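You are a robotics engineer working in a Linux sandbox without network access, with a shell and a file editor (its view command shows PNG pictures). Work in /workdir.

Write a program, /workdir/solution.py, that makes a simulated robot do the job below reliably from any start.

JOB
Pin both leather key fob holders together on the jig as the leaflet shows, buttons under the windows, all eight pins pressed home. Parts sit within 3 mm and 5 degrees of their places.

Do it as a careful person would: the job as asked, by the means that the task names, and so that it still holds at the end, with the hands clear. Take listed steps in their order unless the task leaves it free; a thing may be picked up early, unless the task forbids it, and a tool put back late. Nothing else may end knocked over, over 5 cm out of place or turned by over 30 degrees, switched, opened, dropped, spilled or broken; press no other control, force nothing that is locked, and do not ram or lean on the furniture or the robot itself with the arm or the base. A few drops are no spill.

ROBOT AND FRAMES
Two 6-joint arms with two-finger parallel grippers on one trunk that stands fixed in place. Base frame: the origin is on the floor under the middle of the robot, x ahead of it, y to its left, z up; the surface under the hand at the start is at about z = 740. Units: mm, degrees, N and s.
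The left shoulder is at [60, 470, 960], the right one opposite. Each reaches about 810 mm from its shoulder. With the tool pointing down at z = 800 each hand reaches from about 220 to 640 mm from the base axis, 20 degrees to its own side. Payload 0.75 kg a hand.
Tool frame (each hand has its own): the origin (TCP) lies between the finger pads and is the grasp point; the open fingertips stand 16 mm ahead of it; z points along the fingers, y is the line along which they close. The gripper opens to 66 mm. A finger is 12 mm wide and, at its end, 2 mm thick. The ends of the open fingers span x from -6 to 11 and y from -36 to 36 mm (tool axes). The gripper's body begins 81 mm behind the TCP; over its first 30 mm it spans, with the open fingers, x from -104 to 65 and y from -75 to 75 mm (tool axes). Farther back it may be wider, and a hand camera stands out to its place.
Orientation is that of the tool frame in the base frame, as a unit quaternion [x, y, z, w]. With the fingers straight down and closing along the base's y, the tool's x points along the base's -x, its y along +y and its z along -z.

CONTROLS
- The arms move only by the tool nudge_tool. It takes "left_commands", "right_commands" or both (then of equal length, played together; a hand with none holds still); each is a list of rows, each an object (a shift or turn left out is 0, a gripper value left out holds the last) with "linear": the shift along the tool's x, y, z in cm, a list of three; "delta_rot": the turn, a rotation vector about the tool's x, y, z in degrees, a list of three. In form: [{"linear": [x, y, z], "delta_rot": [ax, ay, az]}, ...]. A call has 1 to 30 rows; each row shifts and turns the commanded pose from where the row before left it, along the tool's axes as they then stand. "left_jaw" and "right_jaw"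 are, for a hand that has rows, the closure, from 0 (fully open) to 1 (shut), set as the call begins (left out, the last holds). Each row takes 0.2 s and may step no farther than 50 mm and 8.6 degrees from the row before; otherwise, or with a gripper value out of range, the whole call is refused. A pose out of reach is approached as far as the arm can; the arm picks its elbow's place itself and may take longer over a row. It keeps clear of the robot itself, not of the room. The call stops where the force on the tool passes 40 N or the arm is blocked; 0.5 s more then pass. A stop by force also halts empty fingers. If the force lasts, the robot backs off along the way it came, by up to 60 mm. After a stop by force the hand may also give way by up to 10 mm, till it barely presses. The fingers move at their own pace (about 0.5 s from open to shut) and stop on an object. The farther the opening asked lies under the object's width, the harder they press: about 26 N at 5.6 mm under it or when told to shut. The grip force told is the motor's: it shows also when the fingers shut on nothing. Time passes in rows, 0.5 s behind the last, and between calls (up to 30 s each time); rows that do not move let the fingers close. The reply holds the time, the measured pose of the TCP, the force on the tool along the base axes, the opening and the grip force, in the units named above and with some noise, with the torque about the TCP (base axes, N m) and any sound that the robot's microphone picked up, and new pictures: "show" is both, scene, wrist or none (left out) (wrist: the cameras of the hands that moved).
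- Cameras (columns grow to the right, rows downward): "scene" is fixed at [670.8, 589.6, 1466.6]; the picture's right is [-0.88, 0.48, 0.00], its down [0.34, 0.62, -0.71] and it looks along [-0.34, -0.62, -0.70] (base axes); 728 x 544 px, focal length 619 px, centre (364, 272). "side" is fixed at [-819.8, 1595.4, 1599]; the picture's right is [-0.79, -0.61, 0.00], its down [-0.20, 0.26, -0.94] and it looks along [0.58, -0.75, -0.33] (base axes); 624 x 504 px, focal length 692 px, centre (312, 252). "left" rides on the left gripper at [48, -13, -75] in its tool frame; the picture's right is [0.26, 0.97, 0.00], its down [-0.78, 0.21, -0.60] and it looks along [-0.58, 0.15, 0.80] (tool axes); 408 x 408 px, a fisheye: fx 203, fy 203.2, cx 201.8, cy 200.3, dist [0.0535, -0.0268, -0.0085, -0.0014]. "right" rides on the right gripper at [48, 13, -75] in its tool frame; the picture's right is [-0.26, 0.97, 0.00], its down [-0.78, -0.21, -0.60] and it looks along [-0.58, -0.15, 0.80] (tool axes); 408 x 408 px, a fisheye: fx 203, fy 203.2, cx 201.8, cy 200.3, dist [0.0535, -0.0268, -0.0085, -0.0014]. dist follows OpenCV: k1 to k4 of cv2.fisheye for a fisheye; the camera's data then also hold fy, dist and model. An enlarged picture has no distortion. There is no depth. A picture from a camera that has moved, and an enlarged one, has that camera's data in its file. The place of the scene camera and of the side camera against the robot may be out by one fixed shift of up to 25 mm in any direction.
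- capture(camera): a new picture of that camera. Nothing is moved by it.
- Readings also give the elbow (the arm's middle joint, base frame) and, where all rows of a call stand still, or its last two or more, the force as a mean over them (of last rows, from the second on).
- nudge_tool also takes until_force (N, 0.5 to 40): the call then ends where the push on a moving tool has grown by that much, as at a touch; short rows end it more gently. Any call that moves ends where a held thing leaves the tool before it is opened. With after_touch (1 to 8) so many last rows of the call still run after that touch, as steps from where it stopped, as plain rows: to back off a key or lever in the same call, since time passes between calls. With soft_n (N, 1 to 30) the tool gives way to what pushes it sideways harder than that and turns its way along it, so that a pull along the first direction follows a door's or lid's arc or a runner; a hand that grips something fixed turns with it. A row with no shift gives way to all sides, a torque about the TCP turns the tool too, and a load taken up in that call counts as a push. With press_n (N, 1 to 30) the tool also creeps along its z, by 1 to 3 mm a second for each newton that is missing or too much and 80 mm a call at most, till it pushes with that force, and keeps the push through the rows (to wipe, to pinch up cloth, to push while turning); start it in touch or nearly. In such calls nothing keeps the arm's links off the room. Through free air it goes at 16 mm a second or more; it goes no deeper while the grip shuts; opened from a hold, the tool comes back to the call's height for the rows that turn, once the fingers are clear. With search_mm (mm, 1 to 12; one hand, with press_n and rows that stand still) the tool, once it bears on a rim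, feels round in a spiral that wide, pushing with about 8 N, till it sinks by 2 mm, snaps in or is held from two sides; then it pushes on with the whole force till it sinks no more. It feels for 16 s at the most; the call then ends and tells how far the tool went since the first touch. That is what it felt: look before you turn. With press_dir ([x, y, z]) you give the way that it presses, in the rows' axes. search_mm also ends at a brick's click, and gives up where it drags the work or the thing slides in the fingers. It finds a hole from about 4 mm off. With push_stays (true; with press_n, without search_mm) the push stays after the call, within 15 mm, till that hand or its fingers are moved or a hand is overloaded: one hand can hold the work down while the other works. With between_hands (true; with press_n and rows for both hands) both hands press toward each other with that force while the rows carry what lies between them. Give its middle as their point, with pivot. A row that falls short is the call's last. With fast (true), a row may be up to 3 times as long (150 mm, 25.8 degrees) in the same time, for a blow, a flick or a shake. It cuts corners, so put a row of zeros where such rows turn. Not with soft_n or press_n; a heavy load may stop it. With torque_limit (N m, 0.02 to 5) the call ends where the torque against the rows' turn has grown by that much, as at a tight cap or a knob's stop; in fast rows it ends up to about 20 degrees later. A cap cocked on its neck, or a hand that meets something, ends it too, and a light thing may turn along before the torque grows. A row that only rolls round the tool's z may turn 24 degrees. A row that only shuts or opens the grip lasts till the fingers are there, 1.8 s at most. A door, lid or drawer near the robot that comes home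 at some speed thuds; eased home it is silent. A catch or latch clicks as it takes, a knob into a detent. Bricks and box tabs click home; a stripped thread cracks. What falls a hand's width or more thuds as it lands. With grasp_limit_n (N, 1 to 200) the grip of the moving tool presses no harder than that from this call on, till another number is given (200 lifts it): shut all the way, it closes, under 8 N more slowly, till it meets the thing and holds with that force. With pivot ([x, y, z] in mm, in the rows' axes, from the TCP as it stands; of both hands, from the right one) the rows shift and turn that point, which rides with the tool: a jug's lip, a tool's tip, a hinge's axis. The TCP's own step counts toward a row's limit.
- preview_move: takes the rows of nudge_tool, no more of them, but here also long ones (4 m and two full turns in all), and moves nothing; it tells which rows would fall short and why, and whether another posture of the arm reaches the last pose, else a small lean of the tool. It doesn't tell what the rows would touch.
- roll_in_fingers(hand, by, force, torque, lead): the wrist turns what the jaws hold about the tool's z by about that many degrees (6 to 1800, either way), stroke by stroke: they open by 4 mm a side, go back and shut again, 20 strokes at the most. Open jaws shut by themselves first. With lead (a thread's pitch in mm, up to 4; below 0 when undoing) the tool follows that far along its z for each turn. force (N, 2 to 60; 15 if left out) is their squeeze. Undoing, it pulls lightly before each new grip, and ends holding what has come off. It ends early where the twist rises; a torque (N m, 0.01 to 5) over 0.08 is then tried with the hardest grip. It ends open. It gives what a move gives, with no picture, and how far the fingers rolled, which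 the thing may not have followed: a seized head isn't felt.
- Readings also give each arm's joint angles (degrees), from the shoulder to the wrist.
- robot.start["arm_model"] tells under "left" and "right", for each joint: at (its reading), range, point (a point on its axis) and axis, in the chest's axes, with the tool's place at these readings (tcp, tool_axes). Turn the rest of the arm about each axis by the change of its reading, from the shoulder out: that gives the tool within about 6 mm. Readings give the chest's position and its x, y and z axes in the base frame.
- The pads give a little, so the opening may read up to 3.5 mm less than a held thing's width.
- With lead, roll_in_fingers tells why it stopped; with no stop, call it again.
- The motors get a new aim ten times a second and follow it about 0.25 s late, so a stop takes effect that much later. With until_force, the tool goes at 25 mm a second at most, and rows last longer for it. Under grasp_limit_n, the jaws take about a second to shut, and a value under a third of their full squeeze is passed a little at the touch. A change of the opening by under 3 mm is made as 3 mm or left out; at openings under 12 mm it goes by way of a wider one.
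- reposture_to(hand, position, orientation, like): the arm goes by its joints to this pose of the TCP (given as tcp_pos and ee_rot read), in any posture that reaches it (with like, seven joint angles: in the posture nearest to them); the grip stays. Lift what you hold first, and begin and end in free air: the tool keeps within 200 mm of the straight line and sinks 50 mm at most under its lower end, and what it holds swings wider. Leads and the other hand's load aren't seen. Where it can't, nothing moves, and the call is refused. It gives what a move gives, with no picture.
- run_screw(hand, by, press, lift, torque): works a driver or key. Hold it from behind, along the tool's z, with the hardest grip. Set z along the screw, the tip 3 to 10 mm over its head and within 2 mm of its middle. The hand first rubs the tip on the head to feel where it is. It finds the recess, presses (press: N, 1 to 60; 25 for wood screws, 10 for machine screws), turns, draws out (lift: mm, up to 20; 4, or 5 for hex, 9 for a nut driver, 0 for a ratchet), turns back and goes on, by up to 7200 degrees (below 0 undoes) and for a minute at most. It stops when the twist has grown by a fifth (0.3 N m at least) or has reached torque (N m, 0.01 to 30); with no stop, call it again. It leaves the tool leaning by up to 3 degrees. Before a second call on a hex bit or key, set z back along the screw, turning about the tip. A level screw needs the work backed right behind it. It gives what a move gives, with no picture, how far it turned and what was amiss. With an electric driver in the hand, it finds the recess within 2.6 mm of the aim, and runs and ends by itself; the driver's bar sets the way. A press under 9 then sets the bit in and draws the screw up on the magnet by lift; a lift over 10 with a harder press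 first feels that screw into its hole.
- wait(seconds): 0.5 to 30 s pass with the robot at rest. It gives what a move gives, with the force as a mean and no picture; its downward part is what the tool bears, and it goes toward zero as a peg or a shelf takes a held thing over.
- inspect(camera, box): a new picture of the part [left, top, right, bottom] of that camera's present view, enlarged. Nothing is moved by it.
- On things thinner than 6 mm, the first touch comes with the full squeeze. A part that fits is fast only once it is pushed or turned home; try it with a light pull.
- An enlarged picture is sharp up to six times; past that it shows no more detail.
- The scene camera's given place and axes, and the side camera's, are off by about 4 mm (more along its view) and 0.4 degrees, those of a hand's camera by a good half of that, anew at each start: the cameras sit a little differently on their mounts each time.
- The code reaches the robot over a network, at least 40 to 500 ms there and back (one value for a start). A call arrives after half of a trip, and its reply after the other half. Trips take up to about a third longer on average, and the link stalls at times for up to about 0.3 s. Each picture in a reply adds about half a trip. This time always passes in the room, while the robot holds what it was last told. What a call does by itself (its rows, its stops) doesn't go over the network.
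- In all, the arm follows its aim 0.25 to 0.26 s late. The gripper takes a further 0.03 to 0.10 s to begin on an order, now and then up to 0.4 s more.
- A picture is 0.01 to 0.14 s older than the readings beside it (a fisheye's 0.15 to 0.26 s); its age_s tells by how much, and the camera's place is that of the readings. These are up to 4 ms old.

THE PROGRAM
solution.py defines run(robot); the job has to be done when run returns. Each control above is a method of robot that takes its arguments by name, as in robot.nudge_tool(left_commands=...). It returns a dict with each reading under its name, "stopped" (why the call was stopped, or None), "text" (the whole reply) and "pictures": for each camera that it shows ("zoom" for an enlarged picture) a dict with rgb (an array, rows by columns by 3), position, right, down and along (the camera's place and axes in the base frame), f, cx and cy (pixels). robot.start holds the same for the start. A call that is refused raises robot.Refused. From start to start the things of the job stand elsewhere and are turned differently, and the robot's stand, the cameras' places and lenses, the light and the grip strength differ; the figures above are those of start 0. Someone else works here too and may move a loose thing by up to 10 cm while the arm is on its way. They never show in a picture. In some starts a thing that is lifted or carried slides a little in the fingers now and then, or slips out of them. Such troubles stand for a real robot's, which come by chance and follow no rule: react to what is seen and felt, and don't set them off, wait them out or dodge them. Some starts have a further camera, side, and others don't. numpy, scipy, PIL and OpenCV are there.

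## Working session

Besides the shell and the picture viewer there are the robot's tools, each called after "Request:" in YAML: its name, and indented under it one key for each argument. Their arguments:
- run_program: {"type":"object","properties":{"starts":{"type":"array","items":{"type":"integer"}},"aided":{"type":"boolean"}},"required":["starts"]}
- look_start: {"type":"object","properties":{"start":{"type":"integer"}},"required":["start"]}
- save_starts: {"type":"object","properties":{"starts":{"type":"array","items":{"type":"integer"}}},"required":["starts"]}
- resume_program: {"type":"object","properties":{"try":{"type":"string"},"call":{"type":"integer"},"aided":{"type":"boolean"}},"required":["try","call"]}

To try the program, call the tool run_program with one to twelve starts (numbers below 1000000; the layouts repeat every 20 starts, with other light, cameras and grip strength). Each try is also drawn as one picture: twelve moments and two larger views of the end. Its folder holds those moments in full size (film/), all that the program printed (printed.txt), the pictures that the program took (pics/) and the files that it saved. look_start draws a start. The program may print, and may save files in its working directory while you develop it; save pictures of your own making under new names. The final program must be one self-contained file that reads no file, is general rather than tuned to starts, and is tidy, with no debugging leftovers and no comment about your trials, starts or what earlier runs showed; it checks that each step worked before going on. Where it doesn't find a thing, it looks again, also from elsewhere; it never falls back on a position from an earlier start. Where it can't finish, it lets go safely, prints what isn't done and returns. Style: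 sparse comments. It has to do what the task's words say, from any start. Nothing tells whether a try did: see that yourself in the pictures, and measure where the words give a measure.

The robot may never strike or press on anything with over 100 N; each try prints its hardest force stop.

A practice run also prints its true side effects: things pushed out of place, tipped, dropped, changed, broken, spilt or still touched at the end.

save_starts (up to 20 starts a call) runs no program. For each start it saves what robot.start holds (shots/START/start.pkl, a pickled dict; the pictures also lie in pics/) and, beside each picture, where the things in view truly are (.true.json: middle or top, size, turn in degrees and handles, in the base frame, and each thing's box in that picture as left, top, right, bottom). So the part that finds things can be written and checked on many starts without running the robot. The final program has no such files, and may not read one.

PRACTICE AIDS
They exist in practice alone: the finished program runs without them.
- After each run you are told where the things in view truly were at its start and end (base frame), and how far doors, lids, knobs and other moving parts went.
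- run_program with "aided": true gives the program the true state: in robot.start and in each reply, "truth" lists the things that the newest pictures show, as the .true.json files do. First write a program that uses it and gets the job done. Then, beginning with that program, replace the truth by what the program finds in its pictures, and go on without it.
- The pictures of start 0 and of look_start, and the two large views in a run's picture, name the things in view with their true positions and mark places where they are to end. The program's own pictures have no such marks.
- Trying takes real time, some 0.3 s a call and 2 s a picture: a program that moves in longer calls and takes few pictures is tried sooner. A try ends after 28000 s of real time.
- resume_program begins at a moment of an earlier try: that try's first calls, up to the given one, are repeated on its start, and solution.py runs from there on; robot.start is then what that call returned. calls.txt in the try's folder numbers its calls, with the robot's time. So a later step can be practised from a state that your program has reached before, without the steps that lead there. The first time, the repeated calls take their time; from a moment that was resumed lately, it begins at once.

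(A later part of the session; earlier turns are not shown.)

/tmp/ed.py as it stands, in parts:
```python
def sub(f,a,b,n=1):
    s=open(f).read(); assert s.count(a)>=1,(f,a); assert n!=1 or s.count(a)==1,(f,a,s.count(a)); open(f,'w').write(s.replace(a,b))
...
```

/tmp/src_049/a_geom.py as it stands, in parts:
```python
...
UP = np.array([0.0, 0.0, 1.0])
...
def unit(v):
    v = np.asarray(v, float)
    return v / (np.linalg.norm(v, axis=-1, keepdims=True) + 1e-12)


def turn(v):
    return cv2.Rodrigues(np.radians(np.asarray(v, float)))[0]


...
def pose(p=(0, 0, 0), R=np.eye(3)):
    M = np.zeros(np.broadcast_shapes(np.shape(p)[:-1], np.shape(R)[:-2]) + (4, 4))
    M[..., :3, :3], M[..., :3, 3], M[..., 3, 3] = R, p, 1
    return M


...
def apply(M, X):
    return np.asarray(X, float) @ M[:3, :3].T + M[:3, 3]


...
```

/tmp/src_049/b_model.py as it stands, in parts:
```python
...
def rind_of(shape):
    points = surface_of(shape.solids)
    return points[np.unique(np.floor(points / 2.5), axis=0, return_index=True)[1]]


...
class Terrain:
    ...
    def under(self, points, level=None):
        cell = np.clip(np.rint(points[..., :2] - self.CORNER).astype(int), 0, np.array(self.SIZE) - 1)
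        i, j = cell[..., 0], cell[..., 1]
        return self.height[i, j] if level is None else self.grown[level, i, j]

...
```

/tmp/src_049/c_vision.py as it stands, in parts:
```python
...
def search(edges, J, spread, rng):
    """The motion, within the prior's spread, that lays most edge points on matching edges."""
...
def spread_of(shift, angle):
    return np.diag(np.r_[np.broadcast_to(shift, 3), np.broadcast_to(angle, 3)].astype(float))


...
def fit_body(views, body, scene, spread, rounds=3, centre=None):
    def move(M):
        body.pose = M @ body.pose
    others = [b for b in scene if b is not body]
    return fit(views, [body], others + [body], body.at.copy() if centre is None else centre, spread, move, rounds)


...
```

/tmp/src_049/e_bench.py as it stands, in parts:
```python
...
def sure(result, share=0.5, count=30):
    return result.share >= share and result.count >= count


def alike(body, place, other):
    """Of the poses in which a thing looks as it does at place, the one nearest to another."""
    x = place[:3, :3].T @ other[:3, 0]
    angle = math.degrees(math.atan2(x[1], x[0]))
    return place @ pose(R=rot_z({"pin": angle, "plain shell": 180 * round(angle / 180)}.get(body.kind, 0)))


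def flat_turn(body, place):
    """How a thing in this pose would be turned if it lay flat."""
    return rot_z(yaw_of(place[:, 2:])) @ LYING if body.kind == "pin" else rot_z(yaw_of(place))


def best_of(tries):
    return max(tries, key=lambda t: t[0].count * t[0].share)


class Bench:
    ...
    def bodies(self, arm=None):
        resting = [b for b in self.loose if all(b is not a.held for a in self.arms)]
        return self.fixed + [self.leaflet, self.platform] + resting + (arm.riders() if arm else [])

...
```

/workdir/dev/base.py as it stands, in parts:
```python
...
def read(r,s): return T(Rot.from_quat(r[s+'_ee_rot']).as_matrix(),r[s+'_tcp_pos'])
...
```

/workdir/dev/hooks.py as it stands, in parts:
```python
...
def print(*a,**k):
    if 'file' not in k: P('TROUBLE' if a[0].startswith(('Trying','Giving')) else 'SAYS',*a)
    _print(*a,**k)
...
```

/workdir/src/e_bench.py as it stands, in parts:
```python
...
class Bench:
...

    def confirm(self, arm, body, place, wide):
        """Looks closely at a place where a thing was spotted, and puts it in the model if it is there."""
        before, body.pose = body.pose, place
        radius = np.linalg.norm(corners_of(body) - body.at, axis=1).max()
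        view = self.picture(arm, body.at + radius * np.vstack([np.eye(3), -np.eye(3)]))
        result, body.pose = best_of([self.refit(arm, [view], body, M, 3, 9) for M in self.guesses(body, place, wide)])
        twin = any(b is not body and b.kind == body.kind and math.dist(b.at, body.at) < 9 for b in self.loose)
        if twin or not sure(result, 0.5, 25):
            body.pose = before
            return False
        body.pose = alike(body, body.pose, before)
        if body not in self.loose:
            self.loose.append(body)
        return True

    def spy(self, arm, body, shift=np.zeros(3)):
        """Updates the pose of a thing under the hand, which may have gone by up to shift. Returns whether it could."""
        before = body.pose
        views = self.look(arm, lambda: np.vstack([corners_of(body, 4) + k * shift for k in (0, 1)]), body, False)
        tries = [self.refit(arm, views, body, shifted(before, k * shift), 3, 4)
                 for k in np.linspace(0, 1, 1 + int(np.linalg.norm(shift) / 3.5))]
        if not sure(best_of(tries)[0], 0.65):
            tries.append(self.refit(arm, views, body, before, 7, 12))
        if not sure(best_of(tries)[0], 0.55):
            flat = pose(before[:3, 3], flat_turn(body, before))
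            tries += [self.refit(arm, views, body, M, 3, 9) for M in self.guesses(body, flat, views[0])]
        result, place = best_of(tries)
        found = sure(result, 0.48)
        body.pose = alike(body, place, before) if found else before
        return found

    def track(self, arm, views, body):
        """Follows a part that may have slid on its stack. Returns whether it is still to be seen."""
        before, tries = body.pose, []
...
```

View /tmp/a.png

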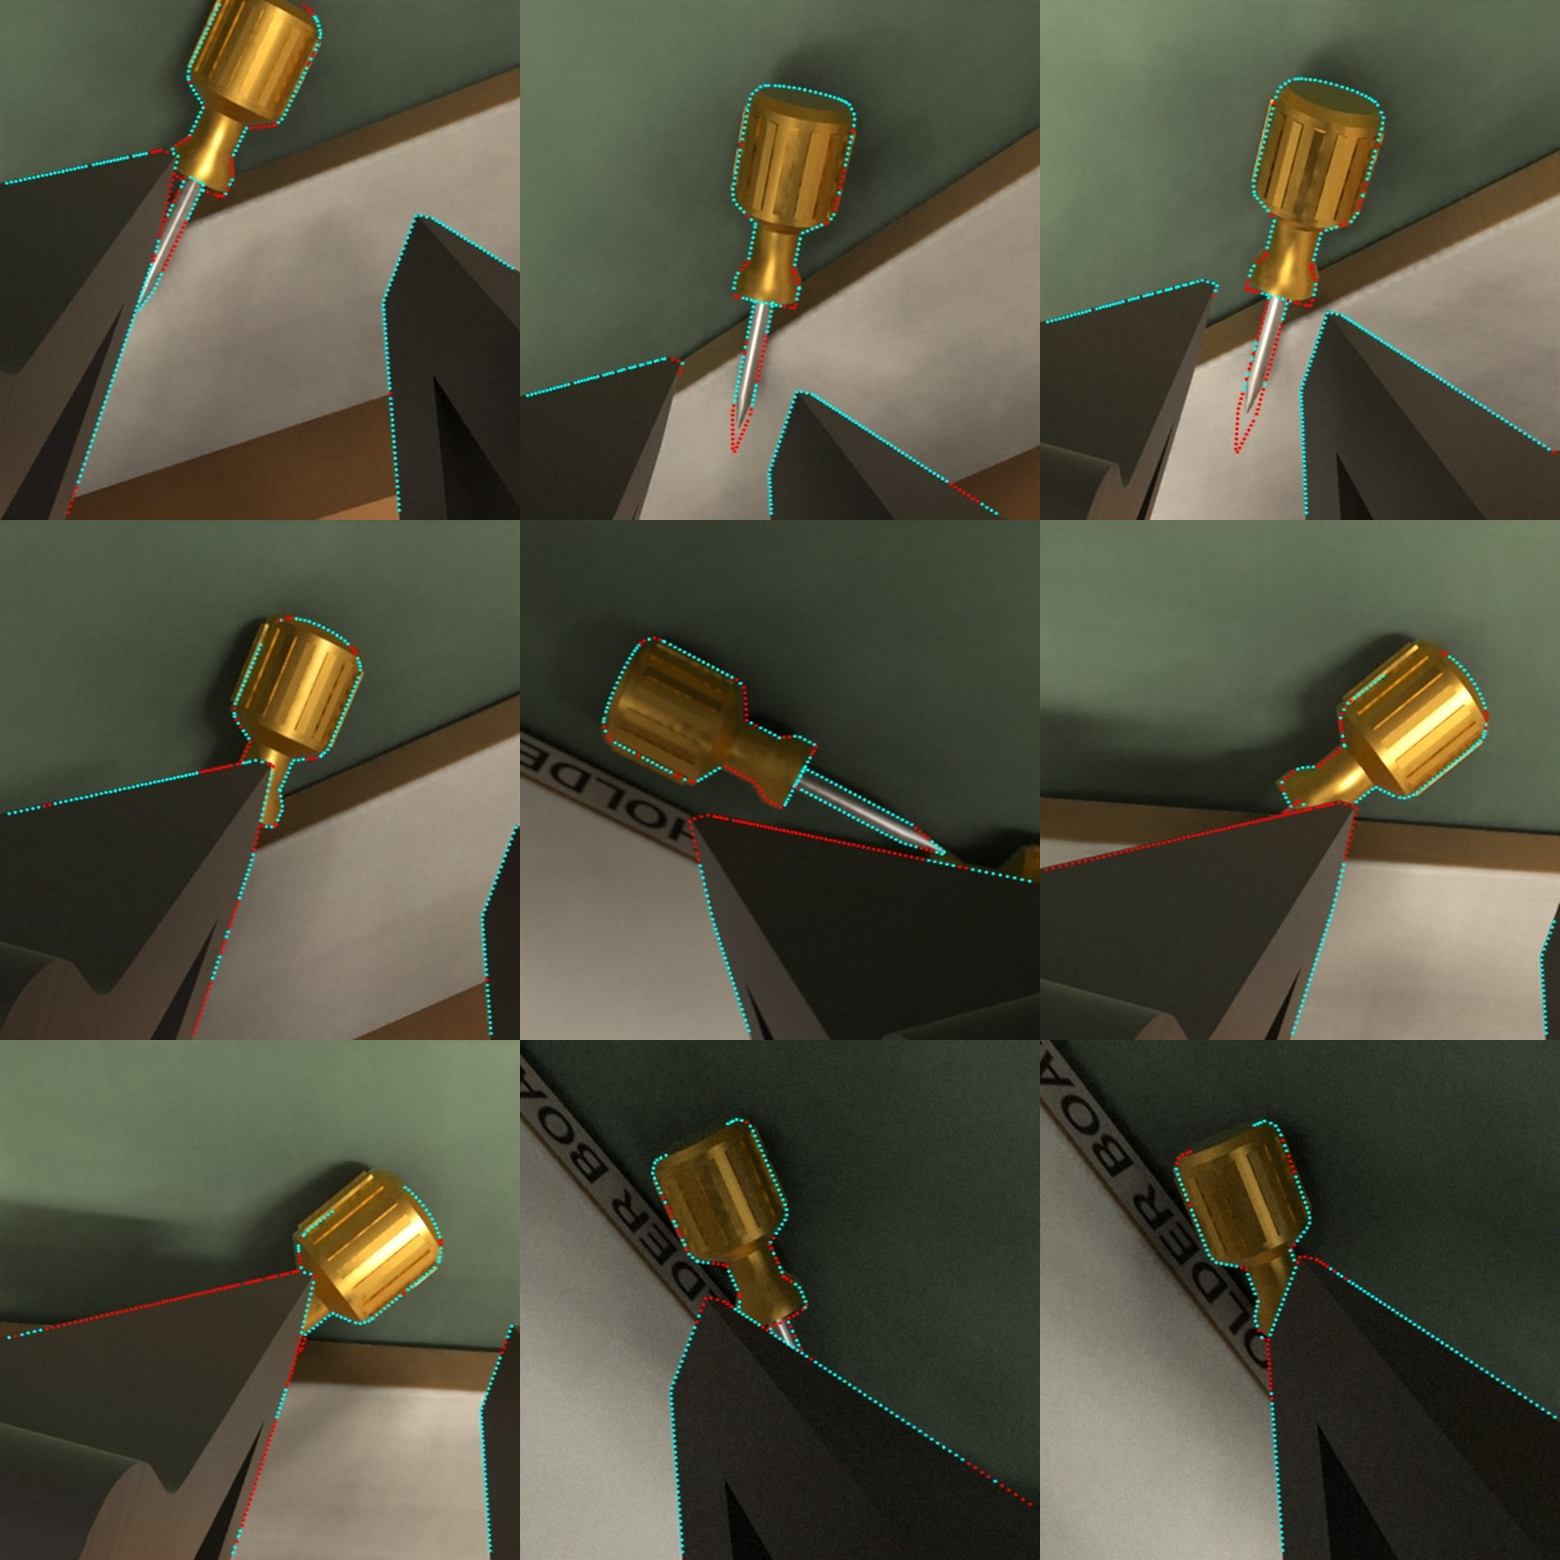

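```bash
cd /workdir; python - <<'X'
import glob,re
rows=[]
for f in sorted(glob.glob('runs/0[3-5]*/dbg.txt')):
    L=open(f).read().split('\n')
    for i,l in enumerate(L):
        if 'PICK' in l:
            cost=re.search(r'cost ([\d.]+)',l); sink=home=None; out='?'
            for m in L[i+1:i+90]:
                if 'PICK' in m or 'DRAG' in m: break
                if 'sink (0,)' in m and sink is None: sink=re.findall(r'-> \[([^\]]*)\]',m)[0].split()[-1]
                if 'home_in' in m and home is None: home=re.findall(r'-> \[([^\]]*)\]',m)[0].split()[-1]
                if 'TROUBLE' in m: out=m.split('again:')[-1]; break
                if re.search(r'\] +hold ',m): out='ok'; break
            rows.append((f.split('/')[1],l,float(cost.group(1)) if cost else 0,sink and float(sink),home and float(home),out))
print(len(rows))
print('held up:')
for r in rows:
    if (r[3] or 0)>2.2 or (r[4] or 0)>1.8: print(r[0],r[1][:60],r[2],r[3],r[4],r[5])
print('costly:')
for r in rows:
    if r[2]>27 and 'pin' in r[1]: print(r[0],r[1][:175],r[3],r[4],r[5])
X
grep -h "passed its limit" runs/0[3-5]*/dbg.txt | cut -c1-110; grep -l "passed its limit" runs/0[3-5]*/dbg.txt
```

```text
802
held up:
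034_start0 [231] PICK right black remote at [ 86.9 -37.8 760.8] rot [ 0 9.11 8.0 0.98 ok
034_start13 [1472] PICK right green window shell at [-10.1 -56.6 792.7]  1.17 4.6 0.59 ok
034_start13 [2597] PICK left brass pin at [-134.7   79.9  758.1] head -8 0.37 2.29 0.04 ok
034_start3 [1143] PICK right green window shell at [ -9.5 -56.7 793. ]  0.03 2.78 0.44 ok
034_start3 [1690] PICK left brass pin at [-135.9   41.6  758.1] head -8 0.13 2.46 0.26 ok
034_start3 [3431] PICK right brass pin at [ 120.7 -149.2  758.1] head - 20.13 2.36 2.68 [3464] TROUBLE the fingers missed the brass pin
036_start14 [1006] PICK left brass pin at [-176.7   53.   747.3] head 29 21.87 2.13 1.92 ok
037_start19 [911] PICK left brass pin at [-95.  274.6 758.9] head -97 pi 25.85 2.53 2.77 ok
037_start33 [414] PICK left brown welt at [ 35. 243. 759.] rot [0. 0. 0. 6.61 2.21 1.3 ok
037_start8 [545] PICK left brass pin at [-135.4   39.7  758.1] head -1  0.16 2.28 0.86 ok
042_start31 [311] PICK right black remote at [144.8 -45.2 748.2] rot [   10.85 2.27 -0.19 ok
042_start44 [787] PICK right brass pin at [ -96.7 -247.6  758.1] head -1 32.66 1.75 1.97 ok
042_start49 [583] PICK right brass pin at [-152.6  209.   758.7] head 10 8.32 4.14 4.37 ok
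042_start54 [998] PICK left brass pin at [ 90.  212.5 758.2] head 43 pit 25.56 3.28 2.16 ok
051_start100 [675] PICK left brass pin at [-135.4   -0.4  758.1] head -90 0.13 2.51 0.73 ok
051_start100 [844] PICK left brass pin at [-177.4   11.2  746.1] head 88  43.69 3.25 3.33  the fingers missed the brass pin.
051_start100 [912] PICK left brass pin at [-175.4   -1.2  746.8] head 73  39.29 3.26 3.56  the fingers missed the brass pin.
051_start60 [769] PICK left brass pin at [-176.6  295.8  741.9] head -57 41.51 14.9 None  the left hand met something.
051_start80 [94] PICK right brass pin at [ 63.1  48.4 758.3] head -52 pi 33.99 2.37 1.56  the fingers missed the brass pin.
051_start80 [843] PICK right brass pin at [-177.3   11.1  746.1] head 89 42.76 3.2 3.48  the fingers missed the brass pin.
costly:
034_start13 [2537] PICK left brass pin at [147.4 279.5 746.1] head 6 pitch -0.2 head -6 tilt 39 camz 0.6 yz 0.2 open 17.0 cost 27.91 last False 1.1 1.2 ok
034_start13 [2673] PICK left brass pin at [-142.1  294.   758. ] head -149 pitch -0.0 head 31 tilt 60 camz -0.9 yz -0.0 open 17.0 cost 36.81 last False 0.24 0.54 ok
034_start4 [1385] PICK left brass pin at [133.6 281.9 746.4] head -112 pitch 87.2 head -90 tilt 27 camz 0.5 yz -0.0 open 17.0 cost 28.44 last False -0.82 -0.52 ok
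034_start4 [1500] PICK right brass pin at [ -96.7 -248.4  758.1] head -98 pitch -0.1 head 172 tilt 30 camz -0.0 yz 0.5 open 17.0 cost 28.01 last False None None [1506] TROUBLE the brass pin is no longer where it was
036_start10 [992] PICK left brass pin at [ 47.1 390.9 746.1] head -4 pitch 0.1 head -94 tilt 30 camz -0.0 yz -0.5 w 7.7 open 12.5 cost 28.01 last False 1.15 0.53 ok
036_start10 [1084] PICK right brass pin at [ 122.5 -172.1  753. ] head -101 pitch -0.0 head 112 tilt 18 camz 0.3 yz -0.2 w 7.7 open 18.5 cost 31.44 last False None None  the brass pin has shifted.
036_start14 [1216] PICK left brass pin at [ 90.7 211.3 758.1] head 42 pitch 0.1 head -48 tilt 20 camz 0.0 yz 0.3 w 12.2 open 17.0 cost 27.77 last False 1.3 0.83 ok
037_start17 [83] PICK right brass pin at [-82.6 -28.5 758.1] head -86 pitch -0.2 head 4 tilt 50 camz -0.0 yz -0.8 w 7.7 open 12.5 cost 35.78 last False None None  the brass pin is no longer where it was.
037_start17 [101] PICK right brass pin at [-82.8 -29.  758. ] head -86 pitch -0.3 head 4 tilt 50 camz -0.0 yz -0.8 w 7.7 open 12.5 cost 38.51 last False None None  the brass pin is no longer where it was.
037_start20 [76] PICK right brass pin at [ 62.   48.9 758.1] head -52 pitch -0.2 head 66 tilt 33 camz 0.2 yz 0.5 w 7.7 open 12.5 cost 35.52 last False None None  the brass pin is no longer where it was.
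037_start20 [1016] PICK left brass pin at [-179.   295.6  746.2] head -51 pitch 14.8 head 81 tilt 24 camz -0.2 yz -0.3 w 12.2 open 17.0 cost 27.95 last False 0.2 0.5 ok
037_start33 [61] PICK right brass pin at [ 59.9 -63.8 759.3] head 7 pitch 9.3 head 32 tilt 44 camz -0.6 yz 0.3 w 7.7 open 18.5 cost 31.26 last False None None  the brass pin needs another grasp.
037_start33 [68] PICK right brass pin at [ 58.5 -63.8 760.2] head 7 pitch -1.5 head 49 tilt 40 camz -0.4 yz 0.5 w 7.7 open 12.5 cost 35.35 last False None None  the brass pin needs another grasp.
037_start33 [74] PICK right brass pin at [ 59.3 -63.8 759.8] head 7 pitch -2.0 head 49 tilt 40 camz -0.4 yz 0.5 w 7.7 open 12.5 cost 37.52 last False 0.72 0.81 ok
042_start33 [73] PICK right brass pin at [ 60.9 -63.3 757.8] head 7 pitch -0.8 head 38 tilt 35 camz -0.5 yz 0.3 w 7.7 open 12.5 cost 34.63 last False 0.83 1.1 ok
042_start44 [787] PICK right brass pin at [ -96.7 -247.6  758.1] head -105 pitch -0.1 head -173 tilt 42 camz -0.2 yz -0.6 w 7.7 open 12.5 cost 32.66 last False 1.75 1.97 ok
045_start46 [830] PICK right brass pin at [ 128.6 -331.8  746.1] head -93 pitch -0.0 head 120 tilt 18 camz 0.3 yz -0.2 w 7.7 open 12.5 cost 29.7 last False -0.4 -0.1 ok
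047_start31 [202] PICK right brass pin at [-146.6 -135.5  758.1] head 92 pitch 0.1 head 132 tilt 45 camz -0.7 yz -0.0 w 15.06 open 25.86 cost 32.02 last False 0.59 0.41  the fingers missed the brass pin.
047_start31 [232] PICK right brass pin at [ 142.  -258.4  746.1] head -61 pitch 0.1 head -57 tilt 21 camz -0.2 yz 0.3 w 15.06 open 25.86 cost 35.2 last False 0.23 0.53 ?
047_start31 [264] PICK right brass pin at [ -42.  -190.6  758.1] head 102 pitch -0.1 head -100 tilt 27 camz -0.5 yz 0.0 w 13.77 open 24.57 cost 29.23 last False -0.27 0.03 ok
047_start31 [296] PICK right brass pin at [ -83.7 -250.4  758.1] head -103 pitch -0.2 head 116 tilt 45 camz -0.7 yz -0.0 w 15.06 open 25.86 cost 35.03 last False -0.7 -0.23  the fingers missed the brass pin.
047_start31 [325] PICK right brass pin at [-135.7   -0.1  758.1] head -30 pitch 0.2 head 110 tilt 27 camz -0.5 yz -0.0 w 15.06 open 25.86 cost 33.84 last False 0.72 0.13  the fingers missed the brass pin.
048_start31 [202] PICK right brass pin at [-146.6 -135.5  758.1] head 92 pitch 0.1 head 119 tilt 40 camz -0.6 yz -0.1 w 12.2 open 26.0 cost 31.67 last False 0.45 0.35  the fingers missed the brass pin.
048_start31 [225] PICK right brass pin at [ 142.  -258.4  746.1] head -61 pitch 0.1 head -53 tilt 22 camz -0.2 yz 0.3 w 12.2 open 26.0 cost 33.92 last False 0.64 0.75 ok
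048_start31 [263] PICK right brass pin at [ -42.  -190.6  758.1] head 102 pitch -0.1 head -98 tilt 27 camz -0.5 yz 0.0 w 12.2 open 24.67 cost 28.78 last False -0.93 -0.63 ok
048_start31 [292] PICK right brass pin at [ -83.7 -250.4  758.1] head -103 pitch -0.2 head 112 tilt 45 camz -0.7 yz -0.0 w 12.2 open 26.0 cost 34.03 last False None None  the brass pin is no longer where it was.
048_start31 [332] PICK left brass pin at [-135.4   -0.9  758.2] head -29 pitch -0.0 head -20 tilt 42 camz -0.7 yz -0.2 w 12.2 open 24.67 cost 30.8 last False 1.08 0.93 ok
048_start31 [370] PICK right brass pin at [-135.8  -39.4  758.1] head -31 pitch 0.3 head 112 tilt 27 camz -0.5 yz -0.0 w 12.2 open 26.0 cost 32.75 last False 0.14 0.44 ok
048_start31 [498] PICK right brass pin at [ -56.  -332.8  758. ] head -87 pitch 0.1 head -123 tilt 45 camz -0.7 yz 0.0 w 12.2 open 26.0 cost 30.05 last False 0.03 0.33 ok
051_start100 [747] PICK left brass pin at [-178.2  296.   745.5] head -52 pitch 15.0 head 74 tilt 22 camz 0.2 yz 0.3 w 12.2 open 17.0 cost 30.69 last False 0.27 0.57 ok
051_start100 [844] PICK left brass pin at [-177.4   11.2  746.1] head 88 pitch 0.1 head -79 tilt 29 camz -0.3 yz 0.4 w 12.2 open 20.0 cost 43.69 last False 3.25 3.33  the fingers missed the brass pin.
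051_start100 [877] PICK left brass pin at [-177.2   11.   746. ] head 90 pitch 1.0 head -78 tilt 28 camz -0.3 yz 0.4 w 12.2 open 20.0 cost 46.32 last False 1.5 1.15  the brass pin has slipped out of the fingers.
051_start100 [912] PICK left brass pin at [-175.4   -1.2  746.8] head 73 pitch 9.6 head -48 tilt 25 camz -0.1 yz -0.4 w 12.2 open 26.0 cost 39.29 last False 3.26 3.56  the fingers missed the brass pin.
051_start100 [943] PICK right brass pin at [-177.3   60.5  746.1] head -72 pitch -0.1 head 77 tilt 25 camz 0.1 yz 0.4 w 12.2 open 20.0 cost 40.14 last False 1.31 0.62  the brass pin has slipped out of the fingers.
051_start100 [985] PICK right brass pin at [-176.7   69.6  745.7] head -55 pitch 20.2 head 53 tilt 19 camz -0.1 yz 0.3 w 12.2 open 24.67 cost 33.76 last False 1.15 1.34 ok
051_start60 [761] PICK right brass pin at [-176.5   11.7  747. ] head 80 pitch 12.2 head -48 tilt 16 camz -0.0 yz -0.3 w 12.2 open 20.0 cost 39.64 last False None None  the brass pin needs another grasp.
051_start60 [769] PICK left brass pin at [-176.6  295.8  741.9] head -57 pitch 30.3 head 66 tilt 9 camz -0.1 yz 0.2 w 12.2 open 20.0 cost 41.51 last False 14.9 None  the left hand met something.
051_start80 [94] PICK right brass pin at [ 63.1  48.4 758.3] head -52 pitch -0.7 head 67 tilt 34 camz -0.2 yz -0.5 w 7.7 open 12.5 cost 33.99 last False 2.37 1.56  the fingers missed the brass pin.
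051_start80 [127] PICK left brass pin at [ 62.8  48.7 758.1] head -52 pitch -0.2 head -69 tilt 31 camz -0.5 yz -0.2 w 7.7 open 18.5 cost 27.3 last False None None  the brass pin needs another grasp.
051_start80 [764] PICK left brass pin at [ 80.9  62.8 758. ] head -58 pitch -0.7 head -87 tilt 49 camz -0.7 yz -0.2 w 12.2 open 18.67 cost 34.72 last False 0.7 1.0 ok
051_start80 [843] PICK right brass pin at [-177.3   11.1  746.1] head 89 pitch 0.1 head 76 tilt 29 camz 0.3 yz 0.4 w 12.2 open 20.0 cost 42.76 last False 3.2 3.48  the fingers missed the brass pin.
051_start80 [876] PICK right brass pin at [-176.9   10.5  746. ] head 90 pitch 0.0 head 78 tilt 29 camz -0.3 yz -0.4 w 12.2 open 20.0 cost 42.02 last False None None  the brass pin is no longer where it was.
051_start80 [1002] PICK right brass pin at [-177.2   60.4  746.1] head -72 pitch 0.1 head 77 tilt 25 camz 0.1 yz 0.4 w 12.2 open 20.0 cost 41.04 last False None None  the brass pin needs another grasp.
051_start80 [1031] PICK right brass pin at [-177.    61.2  746.1] head -76 pitch -0.0 head 74 tilt 25 camz 0.1 yz 0.4 w 12.2 open 20.0 cost 41.21 last False -0.42 -0.12 ok
[865]   !! stopped in row 4 (right hand): the force on the tool passed its limit at 40 N (the readings are fro
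[786]   !! stopped in row 3 (left hand): the force on the tool passed its limit at 51 N (the readings are from
runs/042_start46/dbg.txt
runs/051_start60/dbg.txt
```

```bash
cd /workdir; cat dev/x.sh; ls dev; cat dev/e_next.py; ls /tmp/ed.py /tmp/t19.py; grep -n "def true_bench" -A32 dev/*.py | head -80; grep -n "def load_ck" -A14 dev/*.py; sed -n '/^class View/,/^class Edges/p' src/c_vision.py | head -70
```

```text
#!/bin/bash
# run a dev script on top of the src modules
cd /workdir; f=$(mktemp /tmp/x_XXXX.py); cat src/[a-${UPTO:-z}]_*.py dev/dbg.py dev/scene0.py dev/state.py "$1" > $f; shift; python $f "$@"; rm $f
armsim.py
ba.py
base.py
cam.py
dbg.py
e_all.py
e_desc.py
e_drag.py
e_flat.py
e_id.py
e_lag.py
e_lag2.py
e_move.py
e_move2.py
e_move3.py
e_next.py
e_noise.py
e_peek.py
e_pin.py
e_pin2.py
e_press.py
e_skew.py
e_spare.py
e_stiff.py
e_survey.py
fitfinger.py
fitpin.py
fitrem.py
hooks.py
kin.py
lib0.py
lint.py
mk.sh
mont.py
ortho.txt
plot.py
res.sh
scat.py
scene0.py
state.py
x.sh
def _work(self):
    p=self.progress
    for _ in range(16):
        self.attempt(self.advance)
        if self.progress>p: break
Job.work=_work
Job.finish=lambda self:None
/tmp/ed.py
/tmp/t19.py
dev/state.py:35:def true_bench(n):
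dev/state.py-36-    b=Bench(FakeRobot(n)); O=pose(origin_of(n))
dev/state.py-37-    for x in b.fixed+b.loose: x.pose=O@x.pose
dev/state.py-38-    ref=load_bench('runs/012_start%d'%{470:0,520:2,570:13}[int(O[0,3])]); b.leaflet.pose=O@inv(ref.board.pose)@ref.leaflet.pose
dev/state.py-39-    rem=[t for t in truth_things(n) if t['name']=='car remote']
dev/state.py-40-    for t,s in zip(rem,(1,-1)):
dev/state.py-41-        x=b.parts['remote',s]; x.pose=pose(t['centre'],rot_z(t['yaw'])); b.loose.append(x)
dev/state.py-42-    for t in truth_things(n):
dev/state.py-43-        if t['name']=='stitching pin':
dev/state.py-44-            R=rot_z(t['yaw']+90)@rot_y(t['tilt']); b.loose.append(Body('pin',b.pin_shape,pose(t['centre']+R[:,2]*14,R)))
dev/state.py-45-    return b
dev/state.py-46-def stack(b):
dev/state.py-47-    for (k,s),x in b.parts.items():
dev/state.py-48-        x.pose=b.place_of(k,s)
dev/state.py-49-        if x not in b.loose: b.loose.append(x)
dev/state.py-50-def relp(b,p):
dev/state.py-51-    M=inv(b.board.pose)@p.pose
dev/state.py-52-    return '%s head %.0f pitch %.0f'%(M[:3,3].round(),np.degrees(np.arctan2(-M[1,2],-M[0,2])),np.degrees(np.arcsin(np.clip(-M[2,2],-1,1))))
dev/state.py-53-def load_ck(d,call):
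dev/state.py-54-    """The job at a checkpoint, on a robot that records its rows."""
dev/state.py-55-    n=int(d.split('start')[-1]); st=pickle.load(open('%s/ck%04d.pkl'%(d,call),'rb'))
dev/state.py-56-    job=Job(FakeRobot(n)); b=job.bench
dev/state.py-57-    for x,M in zip(b.fixed,st['fixed']): x.pose=M
dev/state.py-58-    b.leaflet.pose,b.platform.pose,b.loose=st['leaflet'],st['platform'],[]
dev/state.py-59-    for k,s,M in st['loose']:
dev/state.py-60-        x=Body('pin',b.pin_shape,M,s) if k=='pin' else b.parts[k,s]; x.pose=M; b.loose.append(x)
dev/state.py-61-    for a,e in zip(b.arms,st['arms']):
dev/state.py-62-        a.chain.__dict__.update(e['chain']); a.lens.__dict__.update(e['lens']); a.snags=e['snags']; a.calibration.posture=e['posture']
dev/state.py-63-        a.calibration.x,a.calibration.P,a.camera,a.command,a.hold=e['x'],e['P'],e['camera'],e['command'],e['hold']
dev/state.py-64-        a.held=None if e['held'] is None else b.loose[e['held']]; a.q=e['posture'].copy(); a.gap=50
dev/state.py-65-        if isinstance(e['friction'],dict): a.chain.high=a.chain.high+[0,3,0,0,0,0]
dev/state.py-66-    job.active=None if st['active'] is None else b.arms[st['active']]
dev/state.py-67-    job.pinned={h:b.loose[i] for h,i in st.get('pinned',{}).items()}; job.laid={b.loose[i] for i in st['laid']}; job.__dict__.update(st['more']); job.__dict__.pop('in_vain',0)
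dev/state.py:53:def load_ck(d,call):
dev/state.py-54-    """The job at a checkpoint, on a robot that records its rows."""
dev/state.py-55-    n=int(d.split('start')[-1]); st=pickle.load(open('%s/ck%04d.pkl'%(d,call),'rb'))
dev/state.py-56-    job=Job(FakeRobot(n)); b=job.bench
dev/state.py-57-    for x,M in zip(b.fixed,st['fixed']): x.pose=M
dev/state.py-58-    b.leaflet.pose,b.platform.pose,b.loose=st['leaflet'],st['platform'],[]
dev/state.py-59-    for k,s,M in st['loose']:
dev/state.py-60-        x=Body('pin',b.pin_shape,M,s) if k=='pin' else b.parts[k,s]; x.pose=M; b.loose.append(x)
dev/state.py-61-    for a,e in zip(b.arms,st['arms']):
dev/state.py-62-        a.chain.__dict__.update(e['chain']); a.lens.__dict__.update(e['lens']); a.snags=e['snags']; a.calibration.posture=e['posture']
dev/state.py-63-        a.calibration.x,a.calibration.P,a.camera,a.command,a.hold=e['x'],e['P'],e['camera'],e['command'],e['hold']
dev/state.py-64-        a.held=None if e['held'] is None else b.loose[e['held']]; a.q=e['posture'].copy(); a.gap=50
dev/state.py-65-        if isinstance(e['friction'],dict): a.chain.high=a.chain.high+[0,3,0,0,0,0]
dev/state.py-66-    job.active=None if st['active'] is None else b.arms[st['active']]
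dev/state.py-67-    job.pinned={h:b.loose[i] for h,i in st.get('pinned',{}).items()}; job.laid={b.loose[i] for i in st['laid']}; job.__dict__.update(st['more']); job.__dict__.pop('in_vain',0)
class View:
    """A picture with its lens, and the camera's pose as read and as it is now believed to be."""

    def __init__(self, picture):
        self.rgb = np.asarray(picture["rgb"]).astype(np.float32)
        self.size = np.array(self.rgb.shape[1::-1])
        self.focal = np.array([picture["f"], picture.get("fy", picture["f"])], float)
        self.centre = np.array([picture["cx"], picture["cy"]], float)
        self.dist = picture["dist"] if picture.get("model") == "fisheye" else None
        u, _, vt = np.linalg.svd(np.column_stack([picture["right"], picture["down"], picture["along"]]))
        self.read = pose(picture["position"], u @ vt)
        self.pose = self.read.copy()

    def bend(self, angle):
        k, a2 = self.dist, angle * angle
        return angle * (1 + a2 * (k[0] + a2 * (k[1] + a2 * (k[2] + a2 * k[3]))))

    def project(self, X):
        """Pixels of points in the base frame, and whether each is in the picture."""
        X = (np.asarray(X, float) - self.pose[:3, 3]) @ self.pose[:3, :3]
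        side = np.hypot(X[..., 0], X[..., 1]) + 1e-9
        angle = np.arctan2(side, X[..., 2])
        capped = np.minimum(angle, 1.3)
        radius = np.tan(capped) if self.dist is None else self.bend(capped)
        uv = X[..., :2] * (radius / side)[..., None] * self.focal + self.centre
        return uv, (angle < 1.08) & np.all((uv > 3) & (uv < self.size - 3), axis=-1)

    def rays(self, uv):
        """Unit rays through pixels, in the base frame."""
        xy = (np.asarray(uv, float) - self.centre) / self.focal
        radius = np.linalg.norm(xy, axis=-1) + 1e-9
        if self.dist is None:
            angle = np.arctan(radius)
        else:
            table = np.linspace(0, 1.3, 400)
            angle = np.interp(radius, self.bend(table), table)
        d = np.concatenate([xy * (np.sin(angle) / radius)[..., None], np.cos(angle)[..., None]], axis=-1)
        return d @ self.pose[:3, :3].T

    def sample(self, uv):
        uv = (uv - 0.5).astype(np.float32)
        return cv2.remap(self.rgb, uv[..., 0], uv[..., 1], cv2.INTER_LINEAR, borderMode=cv2.BORDER_REPLICATE)


def cast(bodies, origin, rays):
    """What each ray meets first: distance, number of the body, expected log colour."""
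    depth, owner, colour = np.full(len(rays), np.inf), np.full(len(rays), -1), np.zeros((len(rays), 3))
    for k, body in enumerate(bodies):
        R = body.pose[:3, :3]
        o, d = (origin - body.at) @ R, rays @ R
        for solid in body.shape.solids:
            to = solid.centre - o
            i = np.flatnonzero(to @ to - np.maximum(d @ to, 0) ** 2 < solid.radius ** 2)
            if len(i):
                t, normal = solid.hit(o, d[i])
                first = t < depth[i]
                i = i[first]
                depth[i], owner[i] = t[first], k
                shade = 0.0 if solid.smooth else 0.4 * (np.clip(normal[first] @ R[2], 0, 1)[:, None] - 1)
                colour[i] = LOG_COLOUR[solid.colour] + shade
    return depth, owner, colour


def silhouette(solid, eye):
    local = (solid.points - eye) @ frame_along(solid.centre - eye)
    flat = (1000 * local[:, :2] / np.maximum(local[:, 2:], 1)).astype(np.float32)
    return along_loop(solid.points[cv2.convexHull(flat, returnPoints=False)[:, 0]], 0.6)


TONE = np.array([[1 / 3, 1 / 3, 1 / 3], [1, -1, 0], [0, 1, -1]]) / np.array([[0.25], [0.1], [0.1]])
```

```bash
cd /workdir; cat /tmp/ed.py; python - <<'X'
exec(open('/tmp/ed.py').read())
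sub(E,'''    def confirm(self, arm, body, place, wide):''','''    def ground(self, arm, views, pin):
        """A slanting pin's distance is hard to see, so it is put as it can rest: level, or on its needle too."""
        seen, eye = pin.pose, views[-1].pose[:3, 3]
        if pin.kind != "pin" or not -0.9 < seen[2, 2] < 0.1 or abs(seen[2, 2]) < 0.02:
            return
        terrain, rind, flat, ray = self.terrain(pin), rind_of(pin.shape), flat_turn(pin, seen), unit(pin.at - eye)
        floor, rests, tries = terrain.under(pin.at), [], []
        for angle in range(0, 62, 2):
            R = turn(angle * np.cross(-flat[:, 2], UP)) @ flat
            rests.append(pose(eye + ray * (floor - (rind @ R[2]).min() - eye[2]) / ray[2], R))
            needle = apply(rests[-1], rind[rind[:, 2] < -8])
            if (terrain.under(needle) < needle[:, 2] + 0.3).all():
                break
        for pin.pose in rests[:1] + rests[1:][-1:]:
            result = fit_body(views, pin, self.bodies(arm), spread_of([1.5, 1.5, 0.2], [1, 1, 4]), 4)
            tries.append((result, pin.pose))
        result, place = best_of(tries)
        pin.pose = alike(pin, place, seen) if sure(result, 0.5, 25) else seen

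    def confirm(self, arm, body, place, wide):''')
sub(E,'''            self.loose.append(body)
        return True
''','''            self.loose.append(body)
        self.ground(arm, [view], body)
        return True
''')
sub(E,'''        body.pose = alike(body, place, before) if found else before
        return found
''','''        body.pose = alike(body, place, before) if found else before
        if found:
            self.ground(arm, views, body)
        return found
''')
X
sed -n 1,34p dev/state.py; sed -n 67,80p dev/state.py; grep -c . runs/051_start60/calls.txt; grep -cE "capture|inspect" runs/051_start60/calls.txt; ls runs/051_start60/pics/*.png | wc -l; ls runs/051_start60/pics | sort -n | head -20; cat runs/051_start60/pics/$(ls runs/051_start60/pics | grep zoom.json | head -1)
```

```text
def sub(f,a,b,n=1):
    s=open(f).read(); assert s.count(a)>=1,(f,a); assert n!=1 or s.count(a)==1,(f,a,s.count(a)); open(f,'w').write(s.replace(a,b))
def between(f,a,b,new):
    s=open(f).read(); i=s.index(a); j=s.index(b,i); open(f,'w').write(s[:i]+new+s[j:])
A,B,C,D,E,F,G=['/workdir/src/'+n+'.py' for n in ('a_geom','b_model','c_vision','d_arm','e_bench','f_plan','g_job')]
class FakeRobot:
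    def __init__(s,n): s.start=pickle.load(open(f'/workdir/shots/{n%20}/start.pkl','rb'))
def load_bench(d):
    n=int(d.split('start')[-1]); b=Bench(FakeRobot(n)); st=pickle.load(open(d+'/state.pkl','rb'))
    for x in b.fixed: x.pose=st['board']@x.pose
    b.leaflet.pose=st['leaflet']; b.loose=[]
    for k,s,M in st['loose']:
        x=Body('pin',b.pin_shape,M) if k=='pin' else b.parts[k,s]; x.pose=M; b.loose.append(x)
    for a,(x,P,c) in zip(b.arms,st['cal']): a.calibration.x,a.calibration.P,a.camera=x,P,c
    b.platform.pose=pose(np.mean([a.calibration.x[18:21] for a in b.arms],axis=0))
    return b
def describe(T):
    z=T[:3,2]; return 'head %4.0f tilt %3.0f camz %.1f'%(np.degrees(np.arctan2(z[1],z[0])),np.degrees(np.arccos(-z[2])),T[2,0])
def load_views(d):
    """Saved looks: (side, views, bodies)"""
    out=[]; n=int(d.split('start')[-1]); b=Bench(FakeRobot(n))
    for r in pickle.load(open(d+'/views.pkl','rb')):
        if not r['views']: continue
        vs=[]
        for v in r['views']:
            w=View.__new__(View); w.__dict__.update(v); w.rgb=cv2.imdecode(v['rgb'],1).astype(np.float32); vs.append(w)
        arm=b.arms[r['side']=='right']; sc=[]; racks=[x for x in b.fixed if x.kind=='rack']
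        for k,s,M in r['bodies']:
            shape=b.pin_shape if k=='pin' else b.parts[k,s].shape if k in LAYERS else [x for x in b.fixed+[b.leaflet,b.platform,arm.palm]+arm.fingers if x.kind==k and x.side==s][0].shape
            sc.append(Body(k,shape,M,s))
        out.append((r,vs,sc))
    return out
def truth_things(n):
    import glob,json
    out=[]
    for f in sorted(glob.glob(f'/workdir/shots/{n%20}/pics/*.true.json')):
        for t in json.load(open(f))['things']:
            if not any(t['name']==o['name'] and t['centre']==o['centre'] for o in out): out.append(t)
    return out
    job.pinned={h:b.loose[i] for h,i in st.get('pinned',{}).items()}; job.laid={b.loose[i] for i in st['laid']}; job.__dict__.update(st['more']); job.__dict__.pop('in_vain',0)
    if st['leg']: job.leg=Leg(0,job.active,job.active.held,Grasps(pose(),0,st['leg'][0],0),None,None,st['leg'][1])
    return job
1323
261
265
000_left.json
000_left.png
000_right.json
000_right.png
000_scene.json
000_scene.png
000_side.json
000_side.png
004_scene.json
004_scene.png
009_left.json
009_left.png
010_zoom.json
010_zoom.png
014_left.json
014_left.png
015_zoom.json
015_zoom.png
016_zoom.json
016_zoom.png
{"position": [481.4, 248.4, 998.8], "right": [0.3375, -0.93, 0.1456], "down": [-0.9414, -0.3336, 0.0513], "along": [0.0009, -0.1544, -0.9881], "f": 394.0, "cx": 196.6, "cy": 276.3, "age_s": 0.234}
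```

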